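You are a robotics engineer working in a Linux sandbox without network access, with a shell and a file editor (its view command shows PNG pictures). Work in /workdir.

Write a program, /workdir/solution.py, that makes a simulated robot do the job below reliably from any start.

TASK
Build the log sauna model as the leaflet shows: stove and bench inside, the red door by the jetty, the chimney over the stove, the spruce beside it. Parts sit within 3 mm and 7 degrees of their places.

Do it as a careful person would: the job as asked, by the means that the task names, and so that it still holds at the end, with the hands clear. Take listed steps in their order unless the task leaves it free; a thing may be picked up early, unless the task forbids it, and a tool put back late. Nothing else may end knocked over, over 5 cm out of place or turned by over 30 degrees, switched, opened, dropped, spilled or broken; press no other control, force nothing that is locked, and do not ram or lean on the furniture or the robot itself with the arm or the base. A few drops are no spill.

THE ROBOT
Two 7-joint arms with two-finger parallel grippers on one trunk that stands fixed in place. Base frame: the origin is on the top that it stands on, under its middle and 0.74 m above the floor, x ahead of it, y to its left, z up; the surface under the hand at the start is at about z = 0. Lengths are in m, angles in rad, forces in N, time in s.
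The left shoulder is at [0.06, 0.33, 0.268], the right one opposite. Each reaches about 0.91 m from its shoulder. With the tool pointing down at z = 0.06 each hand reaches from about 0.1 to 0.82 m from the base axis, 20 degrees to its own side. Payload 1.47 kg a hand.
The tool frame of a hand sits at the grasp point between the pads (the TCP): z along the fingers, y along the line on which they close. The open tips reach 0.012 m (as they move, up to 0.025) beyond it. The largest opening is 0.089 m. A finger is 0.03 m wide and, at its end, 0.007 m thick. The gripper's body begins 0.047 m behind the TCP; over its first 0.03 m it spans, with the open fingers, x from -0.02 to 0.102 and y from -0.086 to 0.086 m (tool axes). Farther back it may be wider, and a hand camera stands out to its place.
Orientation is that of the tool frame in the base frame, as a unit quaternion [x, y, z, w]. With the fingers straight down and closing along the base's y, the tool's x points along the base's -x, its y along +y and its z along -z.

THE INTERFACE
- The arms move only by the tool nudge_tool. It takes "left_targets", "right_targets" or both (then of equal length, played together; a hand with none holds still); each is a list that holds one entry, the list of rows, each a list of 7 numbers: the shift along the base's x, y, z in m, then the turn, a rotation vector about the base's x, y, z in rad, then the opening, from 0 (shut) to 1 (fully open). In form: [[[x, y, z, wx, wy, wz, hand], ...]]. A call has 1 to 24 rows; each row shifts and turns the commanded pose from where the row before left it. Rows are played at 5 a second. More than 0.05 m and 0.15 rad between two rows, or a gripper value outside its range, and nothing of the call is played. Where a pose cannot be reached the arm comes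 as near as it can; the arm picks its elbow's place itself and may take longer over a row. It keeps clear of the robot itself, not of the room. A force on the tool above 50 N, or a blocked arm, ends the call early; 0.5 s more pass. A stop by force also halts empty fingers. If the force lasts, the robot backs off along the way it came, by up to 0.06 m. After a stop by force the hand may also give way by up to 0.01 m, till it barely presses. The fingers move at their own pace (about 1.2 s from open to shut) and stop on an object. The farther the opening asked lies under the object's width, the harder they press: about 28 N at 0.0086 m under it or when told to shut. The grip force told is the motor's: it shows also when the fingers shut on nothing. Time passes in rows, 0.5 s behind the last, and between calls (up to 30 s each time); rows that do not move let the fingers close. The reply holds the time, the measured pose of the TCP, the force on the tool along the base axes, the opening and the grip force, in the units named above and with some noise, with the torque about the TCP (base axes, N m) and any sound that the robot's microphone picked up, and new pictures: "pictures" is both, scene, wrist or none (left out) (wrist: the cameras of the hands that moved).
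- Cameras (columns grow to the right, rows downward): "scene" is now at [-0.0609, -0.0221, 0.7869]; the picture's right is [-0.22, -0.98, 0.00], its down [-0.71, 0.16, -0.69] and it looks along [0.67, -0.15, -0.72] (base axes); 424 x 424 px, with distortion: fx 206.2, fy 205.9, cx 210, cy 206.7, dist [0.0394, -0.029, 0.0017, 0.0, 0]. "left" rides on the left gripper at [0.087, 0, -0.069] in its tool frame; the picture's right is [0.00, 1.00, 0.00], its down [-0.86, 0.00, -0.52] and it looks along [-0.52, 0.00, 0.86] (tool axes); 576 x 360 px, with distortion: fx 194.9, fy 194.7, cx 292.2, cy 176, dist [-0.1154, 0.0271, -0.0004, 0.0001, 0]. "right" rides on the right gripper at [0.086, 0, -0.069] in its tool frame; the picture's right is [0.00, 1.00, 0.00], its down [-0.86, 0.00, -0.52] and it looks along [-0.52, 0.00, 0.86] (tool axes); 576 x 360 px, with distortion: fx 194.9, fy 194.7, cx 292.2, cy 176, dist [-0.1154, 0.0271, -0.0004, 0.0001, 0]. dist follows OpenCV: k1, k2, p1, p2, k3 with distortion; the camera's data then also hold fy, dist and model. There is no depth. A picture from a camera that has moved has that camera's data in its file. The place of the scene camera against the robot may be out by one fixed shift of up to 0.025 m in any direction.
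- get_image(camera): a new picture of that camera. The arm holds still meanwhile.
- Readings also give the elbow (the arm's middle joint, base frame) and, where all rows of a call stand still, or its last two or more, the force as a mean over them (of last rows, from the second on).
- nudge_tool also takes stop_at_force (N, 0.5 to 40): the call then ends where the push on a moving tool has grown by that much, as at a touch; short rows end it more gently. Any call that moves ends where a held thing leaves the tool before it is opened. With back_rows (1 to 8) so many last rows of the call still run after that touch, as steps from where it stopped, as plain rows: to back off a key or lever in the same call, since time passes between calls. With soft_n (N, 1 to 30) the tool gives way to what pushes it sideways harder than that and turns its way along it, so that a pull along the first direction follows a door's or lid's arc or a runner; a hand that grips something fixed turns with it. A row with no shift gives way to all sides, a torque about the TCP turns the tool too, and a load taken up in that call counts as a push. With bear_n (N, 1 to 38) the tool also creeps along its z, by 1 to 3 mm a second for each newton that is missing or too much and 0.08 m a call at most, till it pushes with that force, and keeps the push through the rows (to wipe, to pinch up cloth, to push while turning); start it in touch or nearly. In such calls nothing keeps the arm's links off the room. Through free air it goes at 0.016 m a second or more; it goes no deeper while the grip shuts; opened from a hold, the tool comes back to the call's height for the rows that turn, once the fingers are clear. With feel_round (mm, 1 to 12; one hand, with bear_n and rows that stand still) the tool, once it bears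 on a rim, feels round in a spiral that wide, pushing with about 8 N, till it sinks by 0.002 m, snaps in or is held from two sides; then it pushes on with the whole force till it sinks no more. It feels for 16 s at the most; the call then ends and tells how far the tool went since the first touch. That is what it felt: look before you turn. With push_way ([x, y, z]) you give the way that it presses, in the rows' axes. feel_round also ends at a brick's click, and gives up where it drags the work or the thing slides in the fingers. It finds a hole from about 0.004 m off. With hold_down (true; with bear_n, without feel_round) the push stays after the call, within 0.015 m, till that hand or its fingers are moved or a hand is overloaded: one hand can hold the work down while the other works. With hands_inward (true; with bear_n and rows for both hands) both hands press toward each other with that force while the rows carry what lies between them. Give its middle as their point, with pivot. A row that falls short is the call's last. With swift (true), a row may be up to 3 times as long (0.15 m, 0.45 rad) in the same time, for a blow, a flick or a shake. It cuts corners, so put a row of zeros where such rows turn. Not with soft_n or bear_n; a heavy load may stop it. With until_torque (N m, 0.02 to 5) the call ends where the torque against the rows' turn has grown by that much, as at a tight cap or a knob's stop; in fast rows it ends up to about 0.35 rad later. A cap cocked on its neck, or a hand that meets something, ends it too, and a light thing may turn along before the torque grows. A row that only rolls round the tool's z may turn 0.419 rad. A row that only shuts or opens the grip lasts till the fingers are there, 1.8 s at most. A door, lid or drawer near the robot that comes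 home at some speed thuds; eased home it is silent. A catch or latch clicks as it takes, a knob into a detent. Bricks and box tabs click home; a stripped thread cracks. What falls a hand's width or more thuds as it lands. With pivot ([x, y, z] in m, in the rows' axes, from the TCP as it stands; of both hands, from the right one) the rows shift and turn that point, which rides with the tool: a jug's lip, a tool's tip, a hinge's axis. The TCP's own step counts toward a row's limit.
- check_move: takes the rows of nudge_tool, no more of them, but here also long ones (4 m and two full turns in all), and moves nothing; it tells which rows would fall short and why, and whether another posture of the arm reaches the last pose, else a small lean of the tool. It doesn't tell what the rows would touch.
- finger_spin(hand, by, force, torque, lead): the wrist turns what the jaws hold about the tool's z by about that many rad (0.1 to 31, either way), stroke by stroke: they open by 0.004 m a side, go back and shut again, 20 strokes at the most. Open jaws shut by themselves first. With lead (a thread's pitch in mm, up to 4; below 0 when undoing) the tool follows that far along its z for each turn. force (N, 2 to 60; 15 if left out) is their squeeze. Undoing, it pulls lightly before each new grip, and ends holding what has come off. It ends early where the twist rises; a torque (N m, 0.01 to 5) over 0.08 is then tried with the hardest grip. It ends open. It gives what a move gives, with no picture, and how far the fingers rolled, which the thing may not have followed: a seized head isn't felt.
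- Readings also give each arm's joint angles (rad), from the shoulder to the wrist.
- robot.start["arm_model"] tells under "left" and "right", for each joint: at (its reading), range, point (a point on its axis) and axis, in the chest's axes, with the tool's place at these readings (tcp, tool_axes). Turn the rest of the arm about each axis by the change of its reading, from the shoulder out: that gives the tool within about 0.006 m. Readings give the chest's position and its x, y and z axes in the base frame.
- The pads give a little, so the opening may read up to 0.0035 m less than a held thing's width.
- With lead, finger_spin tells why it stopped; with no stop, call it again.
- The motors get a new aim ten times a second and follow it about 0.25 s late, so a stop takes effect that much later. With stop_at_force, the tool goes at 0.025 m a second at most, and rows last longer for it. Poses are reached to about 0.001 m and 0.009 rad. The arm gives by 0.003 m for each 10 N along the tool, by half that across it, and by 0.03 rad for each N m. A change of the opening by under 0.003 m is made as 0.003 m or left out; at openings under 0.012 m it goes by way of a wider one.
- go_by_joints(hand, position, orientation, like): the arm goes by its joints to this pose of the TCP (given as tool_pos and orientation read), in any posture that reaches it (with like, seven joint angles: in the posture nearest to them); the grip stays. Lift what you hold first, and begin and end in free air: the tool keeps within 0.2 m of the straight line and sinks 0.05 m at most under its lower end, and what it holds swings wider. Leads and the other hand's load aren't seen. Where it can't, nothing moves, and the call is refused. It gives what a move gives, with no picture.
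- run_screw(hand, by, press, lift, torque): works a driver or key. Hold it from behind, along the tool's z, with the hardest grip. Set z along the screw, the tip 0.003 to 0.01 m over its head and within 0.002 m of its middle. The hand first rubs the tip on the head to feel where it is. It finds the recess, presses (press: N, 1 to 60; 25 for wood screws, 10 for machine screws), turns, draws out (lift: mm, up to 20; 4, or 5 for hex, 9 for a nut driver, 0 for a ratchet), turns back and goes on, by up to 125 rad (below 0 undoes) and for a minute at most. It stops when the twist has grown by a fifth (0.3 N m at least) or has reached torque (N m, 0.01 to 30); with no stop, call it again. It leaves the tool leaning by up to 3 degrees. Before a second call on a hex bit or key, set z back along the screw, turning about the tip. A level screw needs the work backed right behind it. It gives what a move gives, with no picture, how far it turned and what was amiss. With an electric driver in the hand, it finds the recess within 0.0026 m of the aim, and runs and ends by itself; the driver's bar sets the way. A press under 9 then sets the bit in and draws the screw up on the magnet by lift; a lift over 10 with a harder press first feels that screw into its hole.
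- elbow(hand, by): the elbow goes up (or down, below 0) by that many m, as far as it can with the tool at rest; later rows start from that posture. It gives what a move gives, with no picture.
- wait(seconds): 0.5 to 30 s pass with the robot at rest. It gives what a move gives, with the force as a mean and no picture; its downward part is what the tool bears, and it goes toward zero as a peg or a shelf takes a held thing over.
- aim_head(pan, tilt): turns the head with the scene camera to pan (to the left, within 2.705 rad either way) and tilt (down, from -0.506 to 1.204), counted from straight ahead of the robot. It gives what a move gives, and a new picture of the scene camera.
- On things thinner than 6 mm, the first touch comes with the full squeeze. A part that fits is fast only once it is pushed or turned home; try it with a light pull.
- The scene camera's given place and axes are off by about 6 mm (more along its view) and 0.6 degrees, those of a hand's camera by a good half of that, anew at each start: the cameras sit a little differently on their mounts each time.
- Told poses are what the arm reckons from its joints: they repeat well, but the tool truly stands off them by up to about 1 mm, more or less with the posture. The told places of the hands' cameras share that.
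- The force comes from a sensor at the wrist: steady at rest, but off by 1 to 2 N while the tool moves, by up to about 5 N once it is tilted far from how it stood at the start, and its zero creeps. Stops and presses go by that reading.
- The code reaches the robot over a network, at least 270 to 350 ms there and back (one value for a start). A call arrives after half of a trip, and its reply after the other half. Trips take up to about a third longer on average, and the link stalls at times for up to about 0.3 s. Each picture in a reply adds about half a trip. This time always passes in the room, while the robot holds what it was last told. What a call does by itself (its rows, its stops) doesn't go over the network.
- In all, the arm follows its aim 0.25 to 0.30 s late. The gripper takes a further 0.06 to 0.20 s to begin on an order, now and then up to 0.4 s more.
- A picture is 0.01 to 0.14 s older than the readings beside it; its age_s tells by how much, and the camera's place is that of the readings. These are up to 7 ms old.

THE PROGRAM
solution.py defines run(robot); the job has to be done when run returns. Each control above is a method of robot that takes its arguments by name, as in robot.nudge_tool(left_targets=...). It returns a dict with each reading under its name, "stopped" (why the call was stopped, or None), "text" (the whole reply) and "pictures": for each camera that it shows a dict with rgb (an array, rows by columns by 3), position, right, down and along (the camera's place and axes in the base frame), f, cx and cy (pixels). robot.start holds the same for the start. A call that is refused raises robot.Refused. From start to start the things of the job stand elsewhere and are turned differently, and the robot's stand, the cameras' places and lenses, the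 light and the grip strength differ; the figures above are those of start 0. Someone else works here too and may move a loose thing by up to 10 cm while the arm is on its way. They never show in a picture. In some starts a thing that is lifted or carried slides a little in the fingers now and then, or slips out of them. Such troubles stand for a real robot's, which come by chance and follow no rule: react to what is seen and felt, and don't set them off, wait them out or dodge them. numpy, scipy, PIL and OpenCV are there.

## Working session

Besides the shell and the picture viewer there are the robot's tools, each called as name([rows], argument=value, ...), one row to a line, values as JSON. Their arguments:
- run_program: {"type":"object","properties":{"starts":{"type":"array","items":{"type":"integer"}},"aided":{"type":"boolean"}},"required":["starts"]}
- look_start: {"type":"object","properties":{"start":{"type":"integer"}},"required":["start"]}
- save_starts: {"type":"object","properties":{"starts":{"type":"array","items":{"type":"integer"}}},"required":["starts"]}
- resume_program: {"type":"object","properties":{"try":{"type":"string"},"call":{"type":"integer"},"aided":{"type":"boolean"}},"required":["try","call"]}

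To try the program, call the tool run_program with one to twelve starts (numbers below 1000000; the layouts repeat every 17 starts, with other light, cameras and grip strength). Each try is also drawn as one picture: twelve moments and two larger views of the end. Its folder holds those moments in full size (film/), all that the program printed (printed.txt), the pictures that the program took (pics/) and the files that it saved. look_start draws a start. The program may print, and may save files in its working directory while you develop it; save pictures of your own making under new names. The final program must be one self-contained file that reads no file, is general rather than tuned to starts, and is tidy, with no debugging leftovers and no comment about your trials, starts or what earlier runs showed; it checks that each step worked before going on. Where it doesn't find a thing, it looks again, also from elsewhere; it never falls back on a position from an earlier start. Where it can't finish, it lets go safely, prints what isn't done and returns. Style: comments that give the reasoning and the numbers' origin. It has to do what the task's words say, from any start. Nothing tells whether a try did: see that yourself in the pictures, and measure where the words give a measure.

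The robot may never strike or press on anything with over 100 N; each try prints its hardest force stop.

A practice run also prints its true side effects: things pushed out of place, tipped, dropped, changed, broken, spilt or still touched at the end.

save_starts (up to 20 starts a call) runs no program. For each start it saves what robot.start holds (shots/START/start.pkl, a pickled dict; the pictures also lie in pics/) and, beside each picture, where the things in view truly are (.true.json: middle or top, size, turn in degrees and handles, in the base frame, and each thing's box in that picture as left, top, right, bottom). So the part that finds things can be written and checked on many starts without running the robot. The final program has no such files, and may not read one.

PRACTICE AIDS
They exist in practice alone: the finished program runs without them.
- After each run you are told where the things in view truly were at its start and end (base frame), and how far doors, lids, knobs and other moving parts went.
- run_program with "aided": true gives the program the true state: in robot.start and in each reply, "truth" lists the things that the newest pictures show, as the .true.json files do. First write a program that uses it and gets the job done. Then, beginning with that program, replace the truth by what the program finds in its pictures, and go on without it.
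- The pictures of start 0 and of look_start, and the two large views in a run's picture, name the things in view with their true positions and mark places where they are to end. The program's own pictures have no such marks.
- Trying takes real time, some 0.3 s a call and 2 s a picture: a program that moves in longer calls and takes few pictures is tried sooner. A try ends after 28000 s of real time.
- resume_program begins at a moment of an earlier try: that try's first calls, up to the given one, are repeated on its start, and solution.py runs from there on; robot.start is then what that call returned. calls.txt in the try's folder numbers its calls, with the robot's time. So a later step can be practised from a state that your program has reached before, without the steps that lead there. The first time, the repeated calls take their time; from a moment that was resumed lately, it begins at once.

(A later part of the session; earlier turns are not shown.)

```bash
cd /workdir && cat src/10_geometry.py src/20_parts.py
```

```text
import functools
import itertools
from types import SimpleNamespace

import cv2
import numpy as np
from scipy.ndimage import minimum_filter
from scipy.optimize import linprog
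from scipy.spatial import ConvexHull
from scipy.spatial.transform import Rotation

MM = 1e-3
DEG = np.pi / 180
UP = np.array([0.0, 0.0, 1.0])


class Trouble(Exception):
    """A step did not work; the caller may look again and retry."""


class Refusal(Trouble):
    """The robot would not make a move, and nothing has moved."""


# ---------------------------------------------------------------------------
# Poses (4 x 4 matrices) and convex bodies
# ---------------------------------------------------------------------------

def pose(position=(0, 0, 0), rotation=np.eye(3)):
    """A pose, or a stack of poses from stacks of positions and rotations."""
    position, rotation = np.asarray(position, float), np.asarray(rotation, float)
    T = np.zeros(np.broadcast_shapes(position.shape[:-1], rotation.shape[:-2]) + (4, 4))
    T[..., :3, :3], T[..., :3, 3], T[..., 3, 3] = rotation, position, 1
    return T


def turn(x=0.0, y=0.0, z=0.0):
    """Rotation matrix of a rotation vector (or a stack of them)."""
    return Rotation.from_rotvec(np.stack(np.broadcast_arrays(x, y, z), -1).astype(float)).as_matrix()


def inverse(T):
    return np.linalg.inv(T)


def apply(T, points):
    """Points moved by a pose; a stack of poses gives a stack of point sets."""
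    origin = T[:3, 3] if T.ndim == 2 else T[..., None, :3, 3]
    return np.asarray(points) @ np.swapaxes(T[..., :3, :3], -1, -2) + origin


def shifted(T, shift):
    return pose(T[..., :3, 3] + shift, T[..., :3, :3])


def twisted(T, twist):
    """T shifted by twist[:3] and turned by twist[3:] about its own origin (base axes)."""
    twist = np.asarray(twist)
    return pose(T[..., :3, 3] + twist[..., :3], turn(*twist[..., 3:].T) @ T[..., :3, :3])


def twist_between(A, B):
    """The twist that takes pose A to pose B."""
    rotation = Rotation.from_matrix(B[..., :3, :3] @ np.swapaxes(A[..., :3, :3], -1, -2))
    return np.concatenate([B[..., :3, 3] - A[..., :3, 3], rotation.as_rotvec()], -1)


def gap(A, B):
    """Distance and angle between two poses."""
    twist = twist_between(A, B)
    return length(twist[..., :3]), length(twist[..., 3:])


def length(v):
    return np.linalg.norm(v, axis=-1)


def unit(v):
    return v / (length(v)[..., None] + 1e-12)


def turn_onto(a, b):
    """The smallest rotation that takes direction a to direction b."""
    return Rotation.align_vectors([b], [a])[0].as_matrix()


class Solid:
    """A convex body of one colour, from its corner points in mm."""

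    def __init__(self, points, colour):
        points = np.array(points, float) * MM
        hull = ConvexHull(points)
        self.colour = colour
        self.corners = points[hull.vertices]
        self.triangles = points[hull.simplices]
        _, first = np.unique(np.round(hull.equations, 5) + 0.0, axis=0, return_index=True)
        self.planes = hull.equations[first]

    def edges(self):
        """Both ends and both face normals of each edge."""
        on_plane = np.abs(self.corners @ self.planes[:, :3].T + self.planes[:, 3]) < 1e-6
        for a, b in itertools.combinations(range(len(self.corners)), 2):
            faces = np.flatnonzero(on_plane[a] & on_plane[b])
            if len(faces) == 2:
                yield self.corners[a], self.corners[b], *self.planes[faces, :3]


def box(x0, x1, y0, y1, z0, z1, colour):
    return Solid(list(itertools.product((x0, x1), (y0, y1), (z0, z1))), colour)


def prism(outline, start, end, colour, axis=0):
    """An outline drawn out along the given axis."""
    return Solid([np.insert(np.array(p, float), axis, s) for p in outline for s in (start, end)], colour)


def circle(radius, sides, x=0.0, y=0.0):
    angles = (np.arange(sides) + 0.5) * 2 * np.pi / sides
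    return [(x + radius * np.cos(a), y + radius * np.sin(a)) for a in angles]


def cone(r0, r1, z0, z1, colour, sides=16, x=0.0, y=0.0):
    return Solid([(*p, z) for r, z in ((r0, z0), (r1, z1)) for p in circle(r, sides, x, y)], colour)


class Shape:
    """A union of convex solids."""

    def __init__(self, solids, spacing=2 * MM):
        self.solids, self.spacing = solids, spacing
        self.corners = np.vstack([s.corners for s in solids])
        self.low, self.high = self.corners.min(0), self.corners.max(0)
        self.middle = (self.low + self.high) / 2
        self.radius = length(self.corners - self.middle).max()
        self.colours = np.array([s.colour for s in solids])
        most = max(len(s.planes) for s in solids)
        self.planes = np.array([np.resize(s.planes, (most, 4)) for s in solids])

    def depths(self, points):
        """Distance of points outside each solid (below 0: inside), as its planes tell it."""
        flat = self.planes.reshape(-1, 4)
        heights = np.asarray(points) @ flat[:, :3].T + flat[:, 3]
        return heights.reshape(*heights.shape[:-1], *self.planes.shape[:2]).max(-1)

    def crossings(self, points, rays):
        """Where the lines point + t * ray enter and leave each solid (enter > leave: a miss)."""
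        flat, size = self.planes.reshape(-1, 4), (-1, *self.planes.shape[:2])
        height = (points @ flat[:, :3].T + flat[:, 3]).reshape(size)
        rate = (rays @ flat[:, :3].T).reshape(size) + 1e-12
        t = -height / rate
        return np.where(rate < 0, t, -np.inf).max(2), np.where(rate > 0, t, np.inf).min(2)

    def hides(self, points, eye):
        """Which of the points (own frame) lie behind this shape for the eye."""
        rays = eye - points
        hidden = length(np.cross(self.middle - points, unit(rays))) < self.radius
        if hidden.any():
            enter, leave = self.crossings(points[hidden], rays[hidden])
            hidden[hidden] = (np.maximum(enter, 0) < np.minimum(leave, 1)).any(1)
        return hidden

    @functools.cache
    def skin(self, spacing):
        """Points all over the surface, the corners among them."""
        points = []
        for a, b, c in np.vstack([s.triangles for s in self.solids]):
            n = int(2 * max(length(b - a), length(c - a), length(c - b)) / spacing) + 1
            i, j = np.triu_indices(n + 1)
            points.append(a + np.outer(i, b - a) / n + np.outer(n - j, c - a) / n)
        points = np.vstack(points)
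        _, first = np.unique(np.round(points / spacing), axis=0, return_index=True)
        points = np.unique(np.round(np.vstack([self.corners, points[first]]), 6), axis=0)
        return points[self.depths(points).min(1) > -0.1 * MM]

    def core(self, inset):
        """Points on the surface of the shape made so much smaller all round."""
        points = self.skin(8 * MM)
        return points - inset * np.sign(points - self.middle) * (np.abs(points - self.middle) > inset)

    def balance(self):
        """The centre of its volume."""
        points = np.random.default_rng(0).uniform(self.low, self.high, (5000, 3))
        return points[self.depths(points).min(1) < 0].mean(0)

    def edges(self):
        """Points along the edges that a camera can see, each with its direction and its two faces."""
        rows = []
        for solid in self.solids:
            for a, b, n1, n2 in solid.edges():
                count = round(length(b - a) / self.spacing)
                rows += [(a + (b - a) * (k + 0.5) / count, unit(b - a), n1, n2) for k in range(count)]
        point, along, n1, n2 = np.array(rows).transpose(1, 0, 2)
        # A small circle round the edge tells a true edge from a buried one
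        # and from a flush joint between solids of one colour.
        angles = (np.arange(36) + 0.5) * np.pi / 18
        ring = np.cos(angles)[:, None] * n1[:, None] + np.sin(angles)[:, None] * np.cross(along, n1)[:, None]
        depth = np.stack([self.depths(point + 0.05 * MM * ring[:, k]) for k in range(36)], 1)
        filled = depth.min(2) < 0
        colour = np.unique(self.colours, return_inverse=True)[1][depth.argmin(2)]
        rim = filled & ~(np.roll(filled, 1, 1) & np.roll(filled, -1, 1))
        two_colours = np.where(rim, colour, -1).max(1) > np.where(rim, colour, 99).min(1)
        bend = np.abs(filled.sum(1) - 18) * 10 * DEG
        keep = (filled.sum(1) < 36) & ((bend > 15 * DEG) | two_colours)
        return SimpleNamespace(
            point=point[keep], along=along[keep], n1=n1[keep], n2=n2[keep],
            outward=unit(-(ring * filled[..., None]).sum(1))[keep],
            convex=filled.sum(1)[keep] < 17,
            # Chamfers and the facets of a round body show only where they form the outline.
            sharp=((bend > 55 * DEG) | two_colours)[keep])


# ---------------------------------------------------------------------------
# The kit. Sizes in mm, measured by fitting these solids to close pictures.
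# ---------------------------------------------------------------------------

CABIN_X, CABIN_Y = -22, 18      # middle of the cabin on the plinth; the water lies toward -y
END_WALL, SIDE_WALL = 62, 42    # from that middle to the walls, and so to the logs' notches
NOTCH = 7.6                     # half a notch; a log is 14 wide
COURSE = 20                     # from one log of a wall to the next
LAWN, SOCKET_FLOOR = 20, 12     # heights on the plinth
STOVE_AT, BENCH_AT, SPRUCE_AT = (13, 18), (-55, 18), (92, 30)
COLLAR_X = 35                   # from the roof's middle to the chimney's collar
TRAY_HEIGHT = 9 * MM


def runs_between_notches(half_length, notch_at):
    return ((-half_length, -notch_at - NOTCH), (-notch_at + NOTCH, notch_at - NOTCH),
            (notch_at + NOTCH, half_length))


def log_shape(half_length, notch_at, door=False):
    top = 9.8
    section = [(sy * y, sz * z) for sy in (1, -1) for sz in (1, -1) for y, z in ((7, top - 2), (5, top))]
    solids = [prism(section, a, b, "wood") for a, b in runs_between_notches(half_length, notch_at)]
    solids += [box(x - NOTCH, x + NOTCH, -7, 7, -4.4, 4.4, "wood") for x in (-notch_at, notch_at)]
    if door:
        solids += [box(-15, 15, 5.6 * s, 8 * s, -9.2, 9.2, "red") for s in (1, -1)]
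    return Shape(solids)


def gable_shape():
    solids = [prism([(-60, 4.8), (60, 4.8), (60, 7), (0, 43), (-60, 7)], -7, 7, "wood", axis=1)]
    solids += [box(a, b, -7, 7, 0, 4.8, "wood") for a, b in runs_between_notches(60, SIDE_WALL)]
    return Shape(solids + [box(-7, 7, -7.15, 7.15, 14, 28, "glass")])


def roof_shape():
    def on_slope(x0, x1, y0, y1):
        return prism([(y, z) for y in (y0, y1) for z in (47.7 - 0.6 * abs(y), 59.6)], x0, x1, "slate")

    a, b, c, d = COLLAR_X + np.array([-13.4, -9.3, 9.3, 13.4])
    solids = [prism([(0, 43), (72 * s, 0), (74.3 * s, 3.12), (0, 47.7)], -85, 85, "slate") for s in (1, -1)]
    solids += [on_slope(-85, a, -6, 6), on_slope(d, 85, -6, 6), on_slope(a, b, -9.3, 9.3),
               on_slope(c, d, -9.3, 9.3), on_slope(a, d, 9.3, 13.4), on_slope(a, d, -13.4, -9.3)]
    # The beam underneath drops between the gables and so sets the roof's place.
    return Shape(solids + [box(-54.4, 54.4, -4, 4, 29, 41, "wood")], 3 * MM)


def block_with_lead_in(x, y, height, colour):
    """A block whose foot is chamfered to find its socket."""
    levels = ((1, 0), (0, 1), (0, height))
    return Solid([(sx * (x - c), sy * (y - c), z) for sx in (1, -1) for sy in (1, -1) for c, z in levels], colour)


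def stove_shape():
    stones = [cone(3.6, 3.0, 30.7, 35, "stone", 10, 4 * sx, 4 * sy) for sx in (1, -1) for sy in (1, -1)]
    return Shape([block_with_lead_in(11, 11, 30.7, "iron")] + stones, 1.5 * MM)


def bench_shape():
    return Shape([block_with_lead_in(13, 22, 19, "pale"), box(-13, 0.7, -22, 22, 19, 31.7, "pale")], 1.5 * MM)


def chimney_shape():
    return Shape([block_with_lead_in(9, 9, 37.8, "brick"), box(-10, 10, -10, 10, 37.8, 40.4, "stone"),
                  box(-4.5, 4.5, -4.5, 4.5, 40.4, 40.6, "iron")], 1.5 * MM)


def spruce_shape():
    tiers = ((14.7, 13.5, 16, 28.6), (12.5, 10.7, 28.6, 40), (9.7, 7.8, 40, 53), (6.8, 4.5, 53, 66.7))
    return Shape([block_with_lead_in(10, 10, 8, "grass"), cone(4, 4, 8, 16, "bark", 12)]
                 + [cone(*tier, "fir") for tier in tiers], 1.5 * MM)


def plinth_shape():
    def layer(x0, x1, y0, y1, holes, colour):
        solids = []
        for a, b, c, d in holes:
            solids += [box(*xy, SOCKET_FLOOR, LAWN, colour) for xy in ((x0, a, y0, y1), (a, b, y0, c), (a, b, d, y1))]
            x0 = b
        return solids + [box(x0, x1, y0, y1, SOCKET_FLOOR, LAWN, colour)]

    def socket(at, x, y):
        return at[0] - x, at[0] + x, at[1] - y, at[1] + y

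    floor = (CABIN_X - END_WALL, CABIN_X + END_WALL, CABIN_Y - 49, CABIN_Y + 49)
    solids = [box(-115, 115, -90, 90, 2, SOCKET_FLOOR, "red"), box(-115, 115, -90, -62, SOCKET_FLOOR, 20.2, "water"),
              box(-56, 12, -51.5, -34, LAWN, 22.7, "wood"), box(-33, -11, -88.3, -51.5, LAWN, 22.4, "wood"),
              box(-50, 50, -50, 50, -0.6, 2, "red")]
    solids += layer(-115, 115, -62, 90, [floor, socket(SPRUCE_AT, 10.4, 10.4)], "grass")
    solids += layer(*floor, [socket(BENCH_AT, 13.4, 22.4), socket(STOVE_AT, 11.4, 11.4)], "pale")
    for x in floor[:2]:
        section = [(x + s * w, z) for s in (1, -1) for w, z in ((7, LAWN), (7, 27.8), (5, 29.9))]
        solids += [prism(section, CABIN_Y + a, CABIN_Y + b, "wood", axis=1)
                   for a, b in runs_between_notches(60, SIDE_WALL)]
        solids += [box(x - 7, x + 7, y - NOTCH, y + NOTCH, LAWN, 24, "wood")
                   for y in (CABIN_Y - SIDE_WALL, CABIN_Y + SIDE_WALL)]
    return Shape(solids, 3 * MM)


def tray_shape(x, y):
    """A board with a felt on it."""
    return Shape([box(-x, x, -y, y, 0, 8.4, "pale"), box(4 - x, x - 4, 4 - y, y - 4, 8.4, 8.7, "felt")], 5 * MM)


LEAFLET_FACE = pose(rotation=turn(y=-30 * DEG))    # an A3 board that leans back, from its lower edge's middle


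def leaflet_shape():
    def sheet(back, front, left, right, low, high, colour):
        return Solid(apply(LEAFLET_FACE, box(back, front, left, right, low, high, colour).corners) / MM, colour)

    gussets = [prism([(-5, 0), (-160, 0), (-120, 200)], y - 3, y + 3, "white", axis=1) for y in (-140, 140)]
    return Shape([sheet(-4, 0, -211, 211, 3, 300, "white"), sheet(0, 0.2, 112, 175, 28, 83, "iron"),
                  box(-165, -2, -211, 211, 0, 3, "white")] + gussets, 4 * MM)


def leaflet_marks():
    """Points on the leaflet's twelve pictures, on the paper between them and on its dark plan view."""
    def spots(across, up, reach):
        return apply(LEAFLET_FACE, MM * np.array([(0, a + i, b + j) for a in across for b in up
                                                  for i, j in circle(reach, 3)]))

    rows = (50, 125, 215)
    return {"white": spots((-203, -102, 0, 102, 203), rows, 3), "print": spots((-152, -51, 51, 152), rows, 10),
            "iron": spots((128, 143, 158), (42, 55, 68), 5)}


class Kind:
    """A sort of thing: its shape, the turns that leave it alike, the sides that it can lie on
    (as the way down in its own frame, upright first) and the lines along which jaws may close on it."""

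    def __init__(self, name, shape, symmetries=(), downs=((0, 0, -1),), grip_axes=(), clarity=1.0, sharpness=1.0):
        self.name, self.shape = name, shape
        # Against a wooden part: how well it stands out in pictures all in all, and how well its edges do.
        self.clarity, self.sharpness = clarity, sharpness
        self.symmetries = pose(rotation=[turn()] + list(symmetries))
        self.downs = unit(np.array(downs, float))
        self.grip_axes = unit(np.array(grip_axes, float).reshape(-1, 3))
        self.is_part = len(grip_axes) > 0

    def resting(self, down, x, y, yaw, ground):
        """Pose(s) of the thing lying on that side with its middle over (x, y)."""
        lying = turn_onto(down, -UP)
        height = -((self.shape.corners - self.shape.middle) @ lying[2]).min()
        middle = np.stack(np.broadcast_arrays(x, y, ground + height), -1)
        return pose(middle, turn(z=yaw) @ lying) @ pose(-self.shape.middle)


X, Y, Z = np.eye(3)
HALF_TURNS = [turn(*np.pi * axis) for axis in (X, Y, Z)]
QUARTER_TURNS = [turn(z=k * np.pi / 2) for k in (1, 2, 3)]
ROUND_ABOUT = [np.array([np.cos(a), np.sin(a), 0]) for a in np.arange(8) * np.pi / 8]

PLINTH = Kind("plinth", plinth_shape())
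NARROW_TRAY = Kind("narrow tray", tray_shape(153, 97), HALF_TURNS[2:])
WIDE_TRAY = Kind("wide tray", tray_shape(148.5, 160), HALF_TURNS[2:])
TRAYS = (NARROW_TRAY, WIDE_TRAY)
LEAFLET = Kind("leaflet", leaflet_shape())
DOOR_LOG = Kind("door log", log_shape(80, END_WALL, door=True), HALF_TURNS, [-Z, Y], [Y, Z])
LONG_LOG = Kind("long log", log_shape(80, END_WALL), HALF_TURNS, [-Z, Y], [Y, Z])
SHORT_LOG = Kind("short log", log_shape(60, SIDE_WALL), HALF_TURNS, [-Z, Y], [Y, Z])
GABLE = Kind("gable", gable_shape(), HALF_TURNS[2:], [-Z, Y, (0.6, 0, 1)], [Y, Z])
ROOF = Kind("roof", roof_shape(), [], [-Z], [Y], clarity=0.75, sharpness=0.8)
STOVE = Kind("stove", stove_shape(), QUARTER_TURNS, [-Z, X, Z], [X, Y, Z], clarity=0.55, sharpness=0.8)
BENCH = Kind("bench", bench_shape(), [], [-Z, -X, X, Y, -Y, (1, 0, 1), Z], [X, Y, Z])
CHIMNEY = Kind("chimney", chimney_shape(), QUARTER_TURNS, [-Z, (1, 0, -0.027), Z], [X, Y, Z], clarity=0.8, sharpness=0.9)
# A fallen spruce rests on its crown, tip down by 11 degrees, at any roll.
SPRUCE = Kind("spruce", spruce_shape(), QUARTER_TURNS, [-Z] + [a + 0.2 * Z for a in ROUND_ABOUT[:4]], ROUND_ABOUT,
              clarity=0.5, sharpness=0.5)
SPRUCE_FOOT = Kind("foot", Shape(SPRUCE.shape.solids[:1], MM))
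SPRUCE_CROWN = Kind("crown", Shape(SPRUCE.shape.solids[1:]))


def building_steps():
    """The leaflet's steps in their order: (kind, its place on the plinth)."""
    def at(x, y, z, yaw=0.0):
        return pose(np.array([x, y, z]) * MM, turn(z=yaw))

    steps = [(STOVE, at(*STOVE_AT, SOCKET_FLOOR)), (BENCH, at(*BENCH_AT, SOCKET_FLOOR))]
    for course in range(3):
        # Side walls start on the lawn, end walls on the sills, half a log higher.
        z = LAWN + 0.3 + (course + 0.5) * COURSE
        steps += [(DOOR_LOG, at(CABIN_X, CABIN_Y - SIDE_WALL, z)), (LONG_LOG, at(CABIN_X, CABIN_Y + SIDE_WALL, z))]
        kind, z = (SHORT_LOG, z + COURSE / 2) if course < 2 else (GABLE, z)
        steps += [(kind, at(CABIN_X + side * END_WALL, CABIN_Y, z, np.pi / 2)) for side in (-1, 1)]
    return steps + [(ROOF, at(CABIN_X, CABIN_Y, z)), (CHIMNEY, at(CABIN_X + COLLAR_X, CABIN_Y, z + 47.7)),
                    (SPRUCE, at(*SPRUCE_AT, SOCKET_FLOOR))]


# ---------------------------------------------------------------------------
# The hand, in its tool frame
# ---------------------------------------------------------------------------

FULL_OPENING = 0.0887
CAMERA_MOUNT = pose([0.0867, 0, -0.069], turn(-0.4254, -0.4256, 1.5282))    # as the robot tells it


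def fingertip(opening):
    """How far the tips reach past the TCP. Each finger swings on 55 mm links, which gives
    the stated 12 mm when open and 25 mm when nearly shut."""
    return np.sqrt(0.055 ** 2 - (opening / 2 - 0.009) ** 2) - 0.030


def hand_pose(position, yaw, pitch=0.0):
    """Fingers down and the camera on the side of yaw; pitch tilts the fingers toward that side."""
    return pose(position, turn(z=yaw) @ turn(y=-np.asarray(pitch)) @ np.diag([1.0, -1, -1]))


@functools.cache
def _hand_shape(opening_mm):
    def link(a, b, radius, half_width):
        return prism(circle(radius, 8, *a) + circle(radius, 8, *b), -half_width, half_width, "finger")

    y, tip = opening_mm / 2, fingertip(opening_mm * MM) / MM
    root, joint = np.array([35, -91]), np.array([y + 26, tip - 61])
    way = (joint - root) / 55
    knuckle = root + 38 * way + 19 * np.array([way[1], -way[0]])
    solids = []
    for s in (1, -1):
        side = np.array([s, 1])
        inner = (joint + (-15, 15)) * side
        solids += [box(-16, 16, s * y, s * (y + 7), tip - 40, tip, "pad"),
                   box(-8, 8, s * (y + 7), s * (y + 14), tip - 45, tip - 11, "pad"),
                   link(inner, joint * side, 7.5, 8), link(joint * side, knuckle * side, 7.5, 7),
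                   link(knuckle * side, root * side, 7.5, 7), link(inner, (20 * s, -76), 6.5, 15)]
    solids += [prism([(-22, -53), (22, -53), (36, -150), (-36, -150)], -48, 48, "body", axis=1),
               box(-54, -25, -18, 18, -122, -78, "body"), cone(42, 42, -200, -150, "body", 8),
               prism([(80, -58), (105, -72), (92, -96), (30, -135), (25, -120), (68, -75)], -16, 16, "camera", axis=1)]
    return Shape(solids)


def hand_shape(opening):
    return _hand_shape(round(opening / MM))


@functools.cache
def _hand_points(opening_mm):
    solids = _hand_shape(opening_mm).solids
    pads = Shape([solid for solid in solids if solid.colour == "pad"]).skin(6 * MM)
    rest = Shape([solid for solid in solids if solid.colour != "pad"]).skin(14 * MM)
    return pads.astype(np.float32), rest.astype(np.float32)


def hand_points(opening):
    """Points on the fingers' ends, and points on the rest of the hand."""
    return _hand_points(round(opening / MM))
```

```bash
cd /workdir && cat src/30_reach.py src/60_arm.py
```

```text
# ---------------------------------------------------------------------------
# Reach and room
# ---------------------------------------------------------------------------

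def link_points(spacing, rollers, collar, top=1.0):
    """Points on the hull of rollers (x, z, from y, to y, radius) and a collar (x, z, radius), up to a height."""
    corners = [(u, y, w) for x, z, y0, y1, radius in rollers for u, w in circle(radius, 12, x, z) for y in (y0, y1)]
    corners += [(collar[0], *p) for p in circle(collar[2], 12, 0, collar[1])]
    points = Shape([Solid(corners, "white")]).skin(spacing * MM)
    return points[points[:, 2] < top].astype(np.float32)


# The links' hulls (mm, from pictures; x along the link, y along its hinge), each after the numbers of the
# joints that give its origin, its x and its y. The upper arm bulges to the left and the forearm to the right.
LINKS = ((0, 2, 1, link_points(13, [(0, 0, 40, 100, 50), (105, 0, -45, 100, 50)], (195, 0, 48), top=0.01)),
         (0, 2, 3, link_points(16, [(293, -52, 0, 70, 46)], (195, 0, 48), top=-0.01)),
         (3, 4, 3, link_points(16, [(0, 0, -90, 0, 45), (110, 77, -90, 30, 42)], (200, 77, 42), top=0.03)),
         (4, 4, 5, link_points(28, [(0, 0, -90, 70, 44)], (-142, 0, 42))),
         (5, 6, 5, link_points(28, [(0, 0, -45, 70, 44), (0, 76, -42, 42, 44)], (97, 76, 44))))


class Chain:
    """One arm's kinematics, from the model that the robot gives of itself."""

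    def __init__(self, start, side):
        model = start["arm_model"][side]
        chest = pose(start["chest position"], np.transpose(start["chest axes"]))
        self.at = np.array(model["at"])
        self.points = apply(chest, model["point"])
        self.axes = unit(np.array(model["axis"]) @ chest[:3, :3].T)
        self.tool = chest @ pose(model["tcp"], Rotation.from_matrix(np.transpose(model["tool_axes"])).as_matrix())
        self.shoulder = self.points[0]
        self.sense = np.sign(self.axes[0, 2])       # the left arm counts its odd joints the other way
        # Plans stay off the joints' ends, where the arm swings its elbow down to go on,
        # and off the straight elbow (0.4 rad), where it cannot follow a row.
        self.low, self.high = np.array(model["range"]).T + [[0.3], [-0.3]]
        self.low[3] = 0.6
        self.margin = 8 * MM        # the links touch things 4 mm before their hulls here do
        self.refused = np.zeros((0, 7))     # postures that the robot would not take

    def forward(self, joints):
        """Tool poses, and each joint's point and axis, for a stack of postures."""
        rotation, shift, points, axes = np.eye(3)[None], np.zeros((len(joints), 3)), [], []
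        for point, axis, angle in zip(self.points, self.axes, (joints - self.at).T[..., None, None]):
            points.append(rotation @ point + shift)
            axes.append(np.broadcast_to(rotation @ axis, shift.shape))
            cross = np.cross(np.eye(3), axis)
            rotation = rotation @ (np.eye(3) + np.sin(angle) * cross + (1 - np.cos(angle)) * (cross @ cross))
            shift = points[-1] - rotation @ point
        return pose(shift, rotation) @ self.tool, np.stack(points, 1), np.stack(axes, 1)

    def jacobians(self, joints):
        """Tool poses, and the tool's twist for a turn of each joint. A turn of 1 rad counts like a shift of 0.3 m."""
        tools, points, axes = self.forward(joints)
        return tools, np.concatenate([np.cross(axes, tools[:, None, :3, 3] - points), 0.3 * axes], 2)

    def agility(self, joints):
        """How well the tool can go in its worst direction. This falls to 0 with shoulder and wrist both straight."""
        return np.linalg.svd(self.jacobians(joints)[1], compute_uv=False)[:, -1]

    def solve(self, tools, seed=None, rounds=25, damping=0.01):
        """Postures with the elbow up (the third joint stays as in the seed) and whether they reach the poses."""
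        joints = self.rough_postures(tools) if seed is None else np.array(seed, float)
        busy = np.arange(len(tools))
        for _ in range(rounds):
            reached, jacobian = self.jacobians(joints[busy])
            error = twist_between(reached, tools[busy]) * [1, 1, 1, 0.3, 0.3, 0.3]
            jacobian[:, 2] = 0
            damped = jacobian.transpose(0, 2, 1) @ jacobian + damping ** 2 * np.eye(6)
            step = (jacobian @ np.linalg.solve(damped, error[..., None]))[..., 0]
            joints[busy] += step / np.maximum(1, np.abs(step).max(1, keepdims=True) / 0.5)
            joints[:, 3] = np.maximum(joints[:, 3], 0.5)
            busy = busy[length(error) > 0.5 * MM]
            if not len(busy):
                break
        joints[:, 6] = (joints[:, 6] + np.pi) % (2 * np.pi) - np.pi
        reaches = ((joints > self.low) & (joints < self.high)).all(1)
        reaches[busy] = False
        return joints, reaches

    def rough_postures(self, tools):
        """A half-bent arm that faces each pose's wrist, with the hand rolled to suit."""
        way = apply(tools, [[0, 0, -0.25]])[:, 0] - self.shoulder
        joints = np.tile([0, 0.3, 0, 1.6, 0, 1.2, 0], (len(tools), 1))
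        heading = np.arctan2(way[:, 1], way[:, 0])
        # Turned to the right, the shoulder's bulge would face the leaflet: there the third joint takes a share.
        share = 0.7 * np.clip(heading + 0.15, -1, 0)
        joints[:, 0], joints[:, 2] = self.sense * (heading - share), self.sense * share
        roll = Rotation.from_matrix((inverse(self.forward(joints)[0]) @ tools)[:, :3, :3]).as_quat()
        joints[:, 6] = self.sense * 2 * np.arctan(roll[:, 2] / (roll[:, 3] + 1e-12))
        return joints

    def skin(self, joints):
        """Points on the arm's links, for a stack of postures."""
        _, points, axes = self.forward(joints)
        frames = ((points[:, origin], self.sense * axes[:, along], axes[:, hinge], link) for origin, along, hinge, link in LINKS)
        return np.concatenate([apply(pose(origin, np.stack([x, y, np.cross(x, y)], -1)).astype(np.float32), link)
                               for origin, x, y, link in frames], 1)

    def room_to_robot(self, skin):
        """How far these points stay from the other arm, parked upright over its shoulder, and from the head's mast."""
        columns = ((self.shoulder[0], -self.shoulder[1], 0.095), (-0.06, 0, 0.075))
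        return np.min([np.hypot(skin[..., 0] - x, skin[..., 1] - y).min(-1) - radius for x, y, radius in columns], 0)

    def distrust(self, joints):
        """A cost for postures like those that the robot has refused."""
        return 10 * np.exp(-(length(joints[:, None, :6] - self.refused[:, :6]) / 0.3) ** 2).sum(1)


class Relief:
    """A height map of the table and what stands on it, with cells of 1 mm. A pose that is free
    in such a map can also be reached from straight above, which is how the hands come and go."""

    def __init__(self, things, area=((0.1, 0.85), (-1.2, 1.0)), floor=0.0):
        self.corner, self.floor = np.array(area)[:, 0], floor
        self.height = np.full(np.rint(np.ptp(area, axis=1) / MM).astype(int), floor, np.float32)
        self.widened = {0: self.height}
        for thing in things:
            self.add(thing)

    def add(self, thing):
        self.widened = {0: self.height}
        for solid in thing.shape.solids:
            self.add_solid(solid, thing.pose)

    def add_solid(self, solid, place):
        (i0, i1), (j0, j1) = ((cells.min(), cells.max() + 1) for cells in self.cells(apply(place, solid.corners)))
        x, y = np.ogrid[i0:i1, j0:j1]
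        x, y = x * MM + self.corner[0], y * MM + self.corner[1]
        top, bottom = np.inf, -np.inf
        for a, b, c, d in solid.planes @ inverse(place):
            z = -(a * x + b * y + d) / (c + 1e-12)
            top, bottom = (np.minimum(top, z), bottom) if c + 1e-12 > 0 else (top, np.maximum(bottom, z))
        window = self.height[i0:i1, j0:j1]
        np.maximum(window, np.where(top >= bottom, top, self.floor), out=window, casting="unsafe")

    def cells(self, points):
        return [((points[..., k] - corner) / MM + 0.5).clip(0, size - 1).astype(int)
                for k, (corner, size) in enumerate(zip(self.corner.tolist(), self.height.shape))]

    def under(self, points, margin=0):
        """The greatest height within so many mm of each point."""
        if margin not in self.widened:
            disc = cv2.getStructuringElement(cv2.MORPH_ELLIPSE if margin < 8 else cv2.MORPH_RECT, (2 * margin + 1,) * 2)
            self.widened[margin] = cv2.dilate(self.height, disc)
        i, j = self.cells(points)
        return self.widened[margin].ravel()[i * self.height.shape[1] + j]

    def headroom(self, points, margin):
        """For each set of points, how far it could sink with that margin to the sides."""
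        return (points[..., 2] - self.under(points, margin)).min(-1)

    def let_down(self, shape, place, pivot):
        """The pose in which a thing comes to rest if its weight acts at the pivot: it may lean on a tray's edge."""
        for _ in range(3):
            points = apply(place, shape.skin(4 * MM))
            centre = apply(place, shape.middle) + pivot
            lifts = np.c_[np.ones(len(points)), (points - centre)[:, :2]]
            lift, slope_x, slope_y = linprog([1, 0, 0], -lifts, points[:, 2] - self.under(points),
                                             bounds=[(None, None), (-0.15, 0.15), (-0.15, 0.15)]).x
            place = twisted(pose(centre), [0, 0, lift, slope_y, -slope_x, 0]) @ pose(-centre) @ place
        return place

    def arm_headroom(self, chain, joints):
        skin = chain.skin(joints)
        return np.minimum(self.headroom(skin, 7) - chain.margin, chain.room_to_robot(skin))


# ---------------------------------------------------------------------------
# Moving an arm
# ---------------------------------------------------------------------------

TRAVEL_HEIGHT = 0.085   # above the tallest loose part, wherever someone may have put it

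# For either arm: the hand high up and far out to its own side, and the shoulder's bulge away from the leaflet.
PARKED = np.array([[0.0, -0.05, -1.0, 1.77, 0.0, 1.44, 0.0]])

# With a load, go_by_joints refuses ways on which the arm's agility falls under about 0.023. Such a way is
# bowed: its middle lies farther out or farther in, where the shoulder is not straight.
LEAST_AGILITY = 0.027
BOWS = np.outer((0, 1, -1), [0, 0.35, 0, -0.6, 0, 0, 0])


class Arm:
    def __init__(self, robot, side):
        self.robot, self.side = robot, side
        self.chain = Chain(robot.start, side)
        self.camera = Camera(robot.start["pictures"][side])
        self.offset = np.zeros(6)       # from the told tool pose to the one that the last picture implies
        self.asked_opening = FULL_OPENING
        self.load = None                # the Thing in the fingers; its pose is then in the tool's frame
        self.parked = self.calibrated = False
        self.read(robot.start)

    def read(self, reply):
        self.told = pose(reply[self.side + "_tool_pos"],
                         Rotation.from_quat(reply[self.side + "_orientation"]).as_matrix())
        self.joints = np.array(reply[self.side + "_joint angles"])
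        self.opening = reply[self.side + "_opening"]
        self.force = np.array(reply[self.side + "_force"])

    @property
    def pose(self):
        return twisted(self.told, self.offset)

    @property
    def reluctance(self):
        """The cost of waking this arm: the other one has to be parked for it."""
        return 1.5 * self.parked + 1.5 * (not self.calibrated)

    @property
    def empty(self):
        """Whether fingers that are told to shut have met each other. No part is thinner than 8 mm."""
        return self.opening < 3 * MM

    def call(self, control, **arguments):
        try:
            reply = getattr(self.robot, control)(**arguments)
        except self.robot.Refused as refusal:
            raise Refusal(f"the robot refused a move: {refusal}") from refusal
        self.read(reply)
        if "blocked" in (reply["stopped"] or ""):
            self.chain.refused = np.vstack([self.chain.refused, self.joints])
            self.chain.margin += 5 * MM * ("near the" not in reply["stopped"])
            raise Trouble(reply["stopped"])
        if self.load and self.empty:
            raise Trouble(f"the {self.load.kind.name} has slipped out of the fingers")
        return reply

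    def play(self, twists, **options):
        rows = [[*map(float, twist), min(1.0, self.asked_opening / FULL_OPENING)] for twist in twists]
        return self.call("nudge_tool", **{self.side + "_targets": [rows]}, **options)

    def slide(self, *goals, step=0.025, touch=None):
        """Go in straight lines. With touch (N) stop where the tool meets something, and tell if it did."""
        rows = []
        for twist in twist_between(np.array([self.pose, *goals[:-1]]), np.array(goals)):
            count = int(max(length(twist[:3]) / step, length(twist[3:]) / 0.1)) + 1
            rows += [twist / count] * count
        # A last row at rest lets the arm catch up with its aim before it is read.
        rows.append(np.zeros(6))
        for first in range(0, len(rows), 24):
            stopped = self.play(rows[first:first + 24], **({"stop_at_force": touch} if touch else {}))["stopped"]
            if stopped and not touch:
                raise Trouble(stopped)
            if stopped:
                return True
        return False

    def rise(self, height):
        self.slide(shifted(self.pose, height * UP), step=0.01)

    def approach(self, goal, stops, way=UP, beyond=0.0, touch=4):
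        """Come to the goal (or so far beyond it) from that way, till a touch. The course is set right at each
        of the stops, since the arm misses by up to a millimetre. Tell how far short of the goal the tool ends."""
        for distance in (*stops, -beyond):
            # A stop takes effect 0.25 s late, and each mm more presses with 2 N: so the last stretch goes slowly.
            if self.slide(shifted(goal, distance * way), step=(5 if distance > 0 else 2.5) * MM, touch=touch):
                break
        return (self.pose - goal)[:3, 3] @ way

    def open_to(self, opening):
        opening = float(np.clip(opening, 0, FULL_OPENING))
        if opening != self.asked_opening:
            self.asked_opening = opening
            self.play([np.zeros(6)])

    def open_for_looking(self):
        if not self.load:
            self.open_to(FULL_OPENING)

    def look(self):
        picture = self.play([np.zeros(6)], pictures="wrist")["pictures"][self.side]
        view = View(self.camera, picture, self.opening)
        self.offset = twist_between(self.told, view.tool)
        return view

    def outline(self):
        """Points on the hand and on what it holds, in the tool's frame."""
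        points = np.vstack(hand_points(self.opening))
        return np.vstack([points, apply(self.load.pose, self.load.shape.skin(8 * MM))]) if self.load else points

    def end_above(self, tool, posture, level, relief):
        """The pose and posture in which a way begins or ends over this pose, at that level or above (None: there is
        none). It is drawn in till the elbow is well bent, since go_by_joints goes astray at the end of the reach."""
        chain, inward = self.chain, unit((self.chain.shoulder - tool[:3, 3]) * [1, 1, 0])
        ends = shifted(tool, max(level - tool[2, 3], 0) * UP + np.outer(np.arange(5) * 0.015, inward))
        postures = chain.solve(ends, np.tile(posture, (len(ends), 1)))[0]
        good = (gap(chain.forward(postures)[0], ends)[0] < 2 * MM) & (np.abs(postures - posture).max(1) < 1.2)
        good &= (postures[:, 3] > 0.92) & (np.minimum(postures - chain.low, chain.high - postures).min(1) > -0.28)
        room = relief.headroom(apply(np.linspace(tool, ends[good.argmax()], 6), self.outline()), 5)
        if good.any() and room.min() > min(room[0], 0.015) - MM:
            return ends[good.argmax()], postures[good.argmax()]

    def least_heights(self, tools, relief):
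        """How low these poses may lie on a way. All round 20 mm are kept, since the robot's own path differs a little."""
        hand = apply(tools, self.outline())
        return tools[:, 2, 3] - np.minimum(relief.headroom(hand, 20) - 20 * MM, hand[..., 2].min(-1) - TRAVEL_HEIGHT)

    def kept_low(self, way, level, relief):
        """The way drawn tight like a string over this level and over what stands in it. A way that is straight in
        the joints sags, so its ends would have to lie high; and the higher a part falls, the farther it bounces."""
        tools = self.chain.forward(way)[0]
        tools[1:-1, 2, 3] = np.maximum(self.least_heights(tools[1:-1], relief) + 5 * MM, level)
        heights, (first, last, at) = tools[:, 2, 3], np.ogrid[:len(way), :len(way), :len(way)]
        chords = heights[first] + (heights[last] - heights[first]) * (at - first) / np.maximum(last - first, 1)
        tools[:, 2, 3] = np.where((first <= at) & (at <= last), chords, 0).max((0, 1))
        # Few and damped rounds keep a wrist that is nearly straight from swinging round.
        return self.chain.solve(tools, way, rounds=4, damping=0.05)[0]

    def ways_to(self, goal, relief, like=None):
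        """Clear ways by the joints, lowest first, each as the poses at its two ends and its postures."""
        (planned,), (reached,) = self.chain.solve(goal[None], like)
        start_room, goal_room = relief.arm_headroom(self.chain, np.array([self.joints, planned]))
        least = self.least_heights(np.array([self.pose, goal]), relief) + 5 * MM
        for level in np.arange(least.min(), 0.45, 0.025) if reached and goal_room > -5 * MM else ():
            start = self.end_above(self.pose, self.joints, max(level, least[0]), relief)
            end = self.end_above(goal, planned, max(level, least[1]), relief)
            for bow in BOWS if start and end else ():
                plain = np.linspace(start[1], end[1], 40) + np.outer(np.sin(np.linspace(0, np.pi, 40)), bow)
                for way in [self.kept_low(plain, level, relief), plain] if self.load else [plain]:
                    tools = self.chain.forward(way)[0]
                    if (relief.arm_headroom(self.chain, way).min() > min(start_room, 0) - 5 * MM and way[:, 3].min() > 0.85
                            and (tools[:, 2, 3] > self.least_heights(tools, relief)).all()):
                        yield (start[0], end[0]), way
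                if not self.load or self.chain.agility(plain).min() > LEAST_AGILITY:
                    break

    def way_to(self, goal, relief, like, choice):
        """The best clear way, or the next best by so many places."""
        good, poor = [], []
        for ends, way in self.ways_to(goal, relief, like):
            (poor if self.load and self.chain.agility(way).min() < LEAST_AGILITY else good).append((ends, way))
            if len(good) > choice:
                break
        if not good + poor:
            raise Trouble("there is no clear way for the arm")
        return (good + poor)[choice % len(good + poor)]

    def legs(self, way):
        """Postures that cut a way into legs on which the tool and the joints go nearly evenly. Where the direct
        way swings wide or tilts a load to and fro, go_by_joints would pick a way of its own."""
        tools, first = self.chain.forward(way)[0], 0
        while first < len(way) - 1:
            for last in range(len(way) - 1, first, -1):
                leg, count = slice(first, last + 1), last - first + 1
                even = twisted(tools[first], np.linspace(0, twist_between(tools[first], tools[last]), count))
                distances, angles = gap(even, tools[leg])
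                cut = gap(self.chain.forward(np.linspace(way[first], way[last], count))[0], tools[leg])
                if distances.max() < 0.09 and (angles.max() < 0.08 or not self.load) and max(cut[0] + 0.1 * cut[1]) < 0.012:
                    break
            yield way[last], tools[last]
            first = last

    def follow(self, way, rows_too):
        """Go along a way leg by leg, and tell whether the robot has kept to it."""
        # Near the trunk a rise by rows may have fallen short of the way's start.
        catch_up = [(way[0], self.chain.forward(way[:1])[0][0])]
        for joints, tool in catch_up * int(gap(self.pose, catch_up[0][1])[0] > 0.015) + list(self.legs(way)):
            try:
                stopped = self.call("go_by_joints", hand=self.side, position=tool[:3, 3].tolist(), like=joints.tolist(),
                                    orientation=Rotation.from_matrix(tool[:3, :3]).as_quat().tolist())["stopped"]
            except Refusal:
                print("   refused leg", self.joints.round(2), joints.round(2))  # DEBUG
                # Rows get through where the robot finds no way by the joints, but they let the elbow drift.
                if not rows_too:
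                    return False
                stopped = self.slide(tool, step=0.04)
            if stopped:
                raise Trouble(stopped)
            if np.abs(self.joints - joints).max() > 0.6 or gap(self.pose, tool)[0] > 0.015:
                print("   strayed", self.joints.round(2), joints.round(2))  # DEBUG
                return False
        return True

    def travel(self, goal, relief, like=None):
        """Rise, go by the joints and come down. If the robot refuses a way or strays from it, take another."""
        for attempt in range(4):
            (above_start, above_goal), way = self.way_to(goal, relief, like, attempt)
            self.parked = False
            if (above_start != self.pose).any():
                self.slide(above_start)
            if self.follow(way, rows_too=attempt > 1):
                break
        else:
            self.chain.refused = np.vstack([self.chain.refused, way[-1]])
            raise Trouble("the robot does not take the arm where it should go")
        if (above_goal != goal).any() and self.slide(goal, step=0.01, touch=8):
            raise Trouble("the hand met something on its way down")

    def park(self, relief):
        if not self.parked:
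            self.travel(self.chain.forward(PARKED)[0][0], relief, PARKED)
            self.parked = True
```

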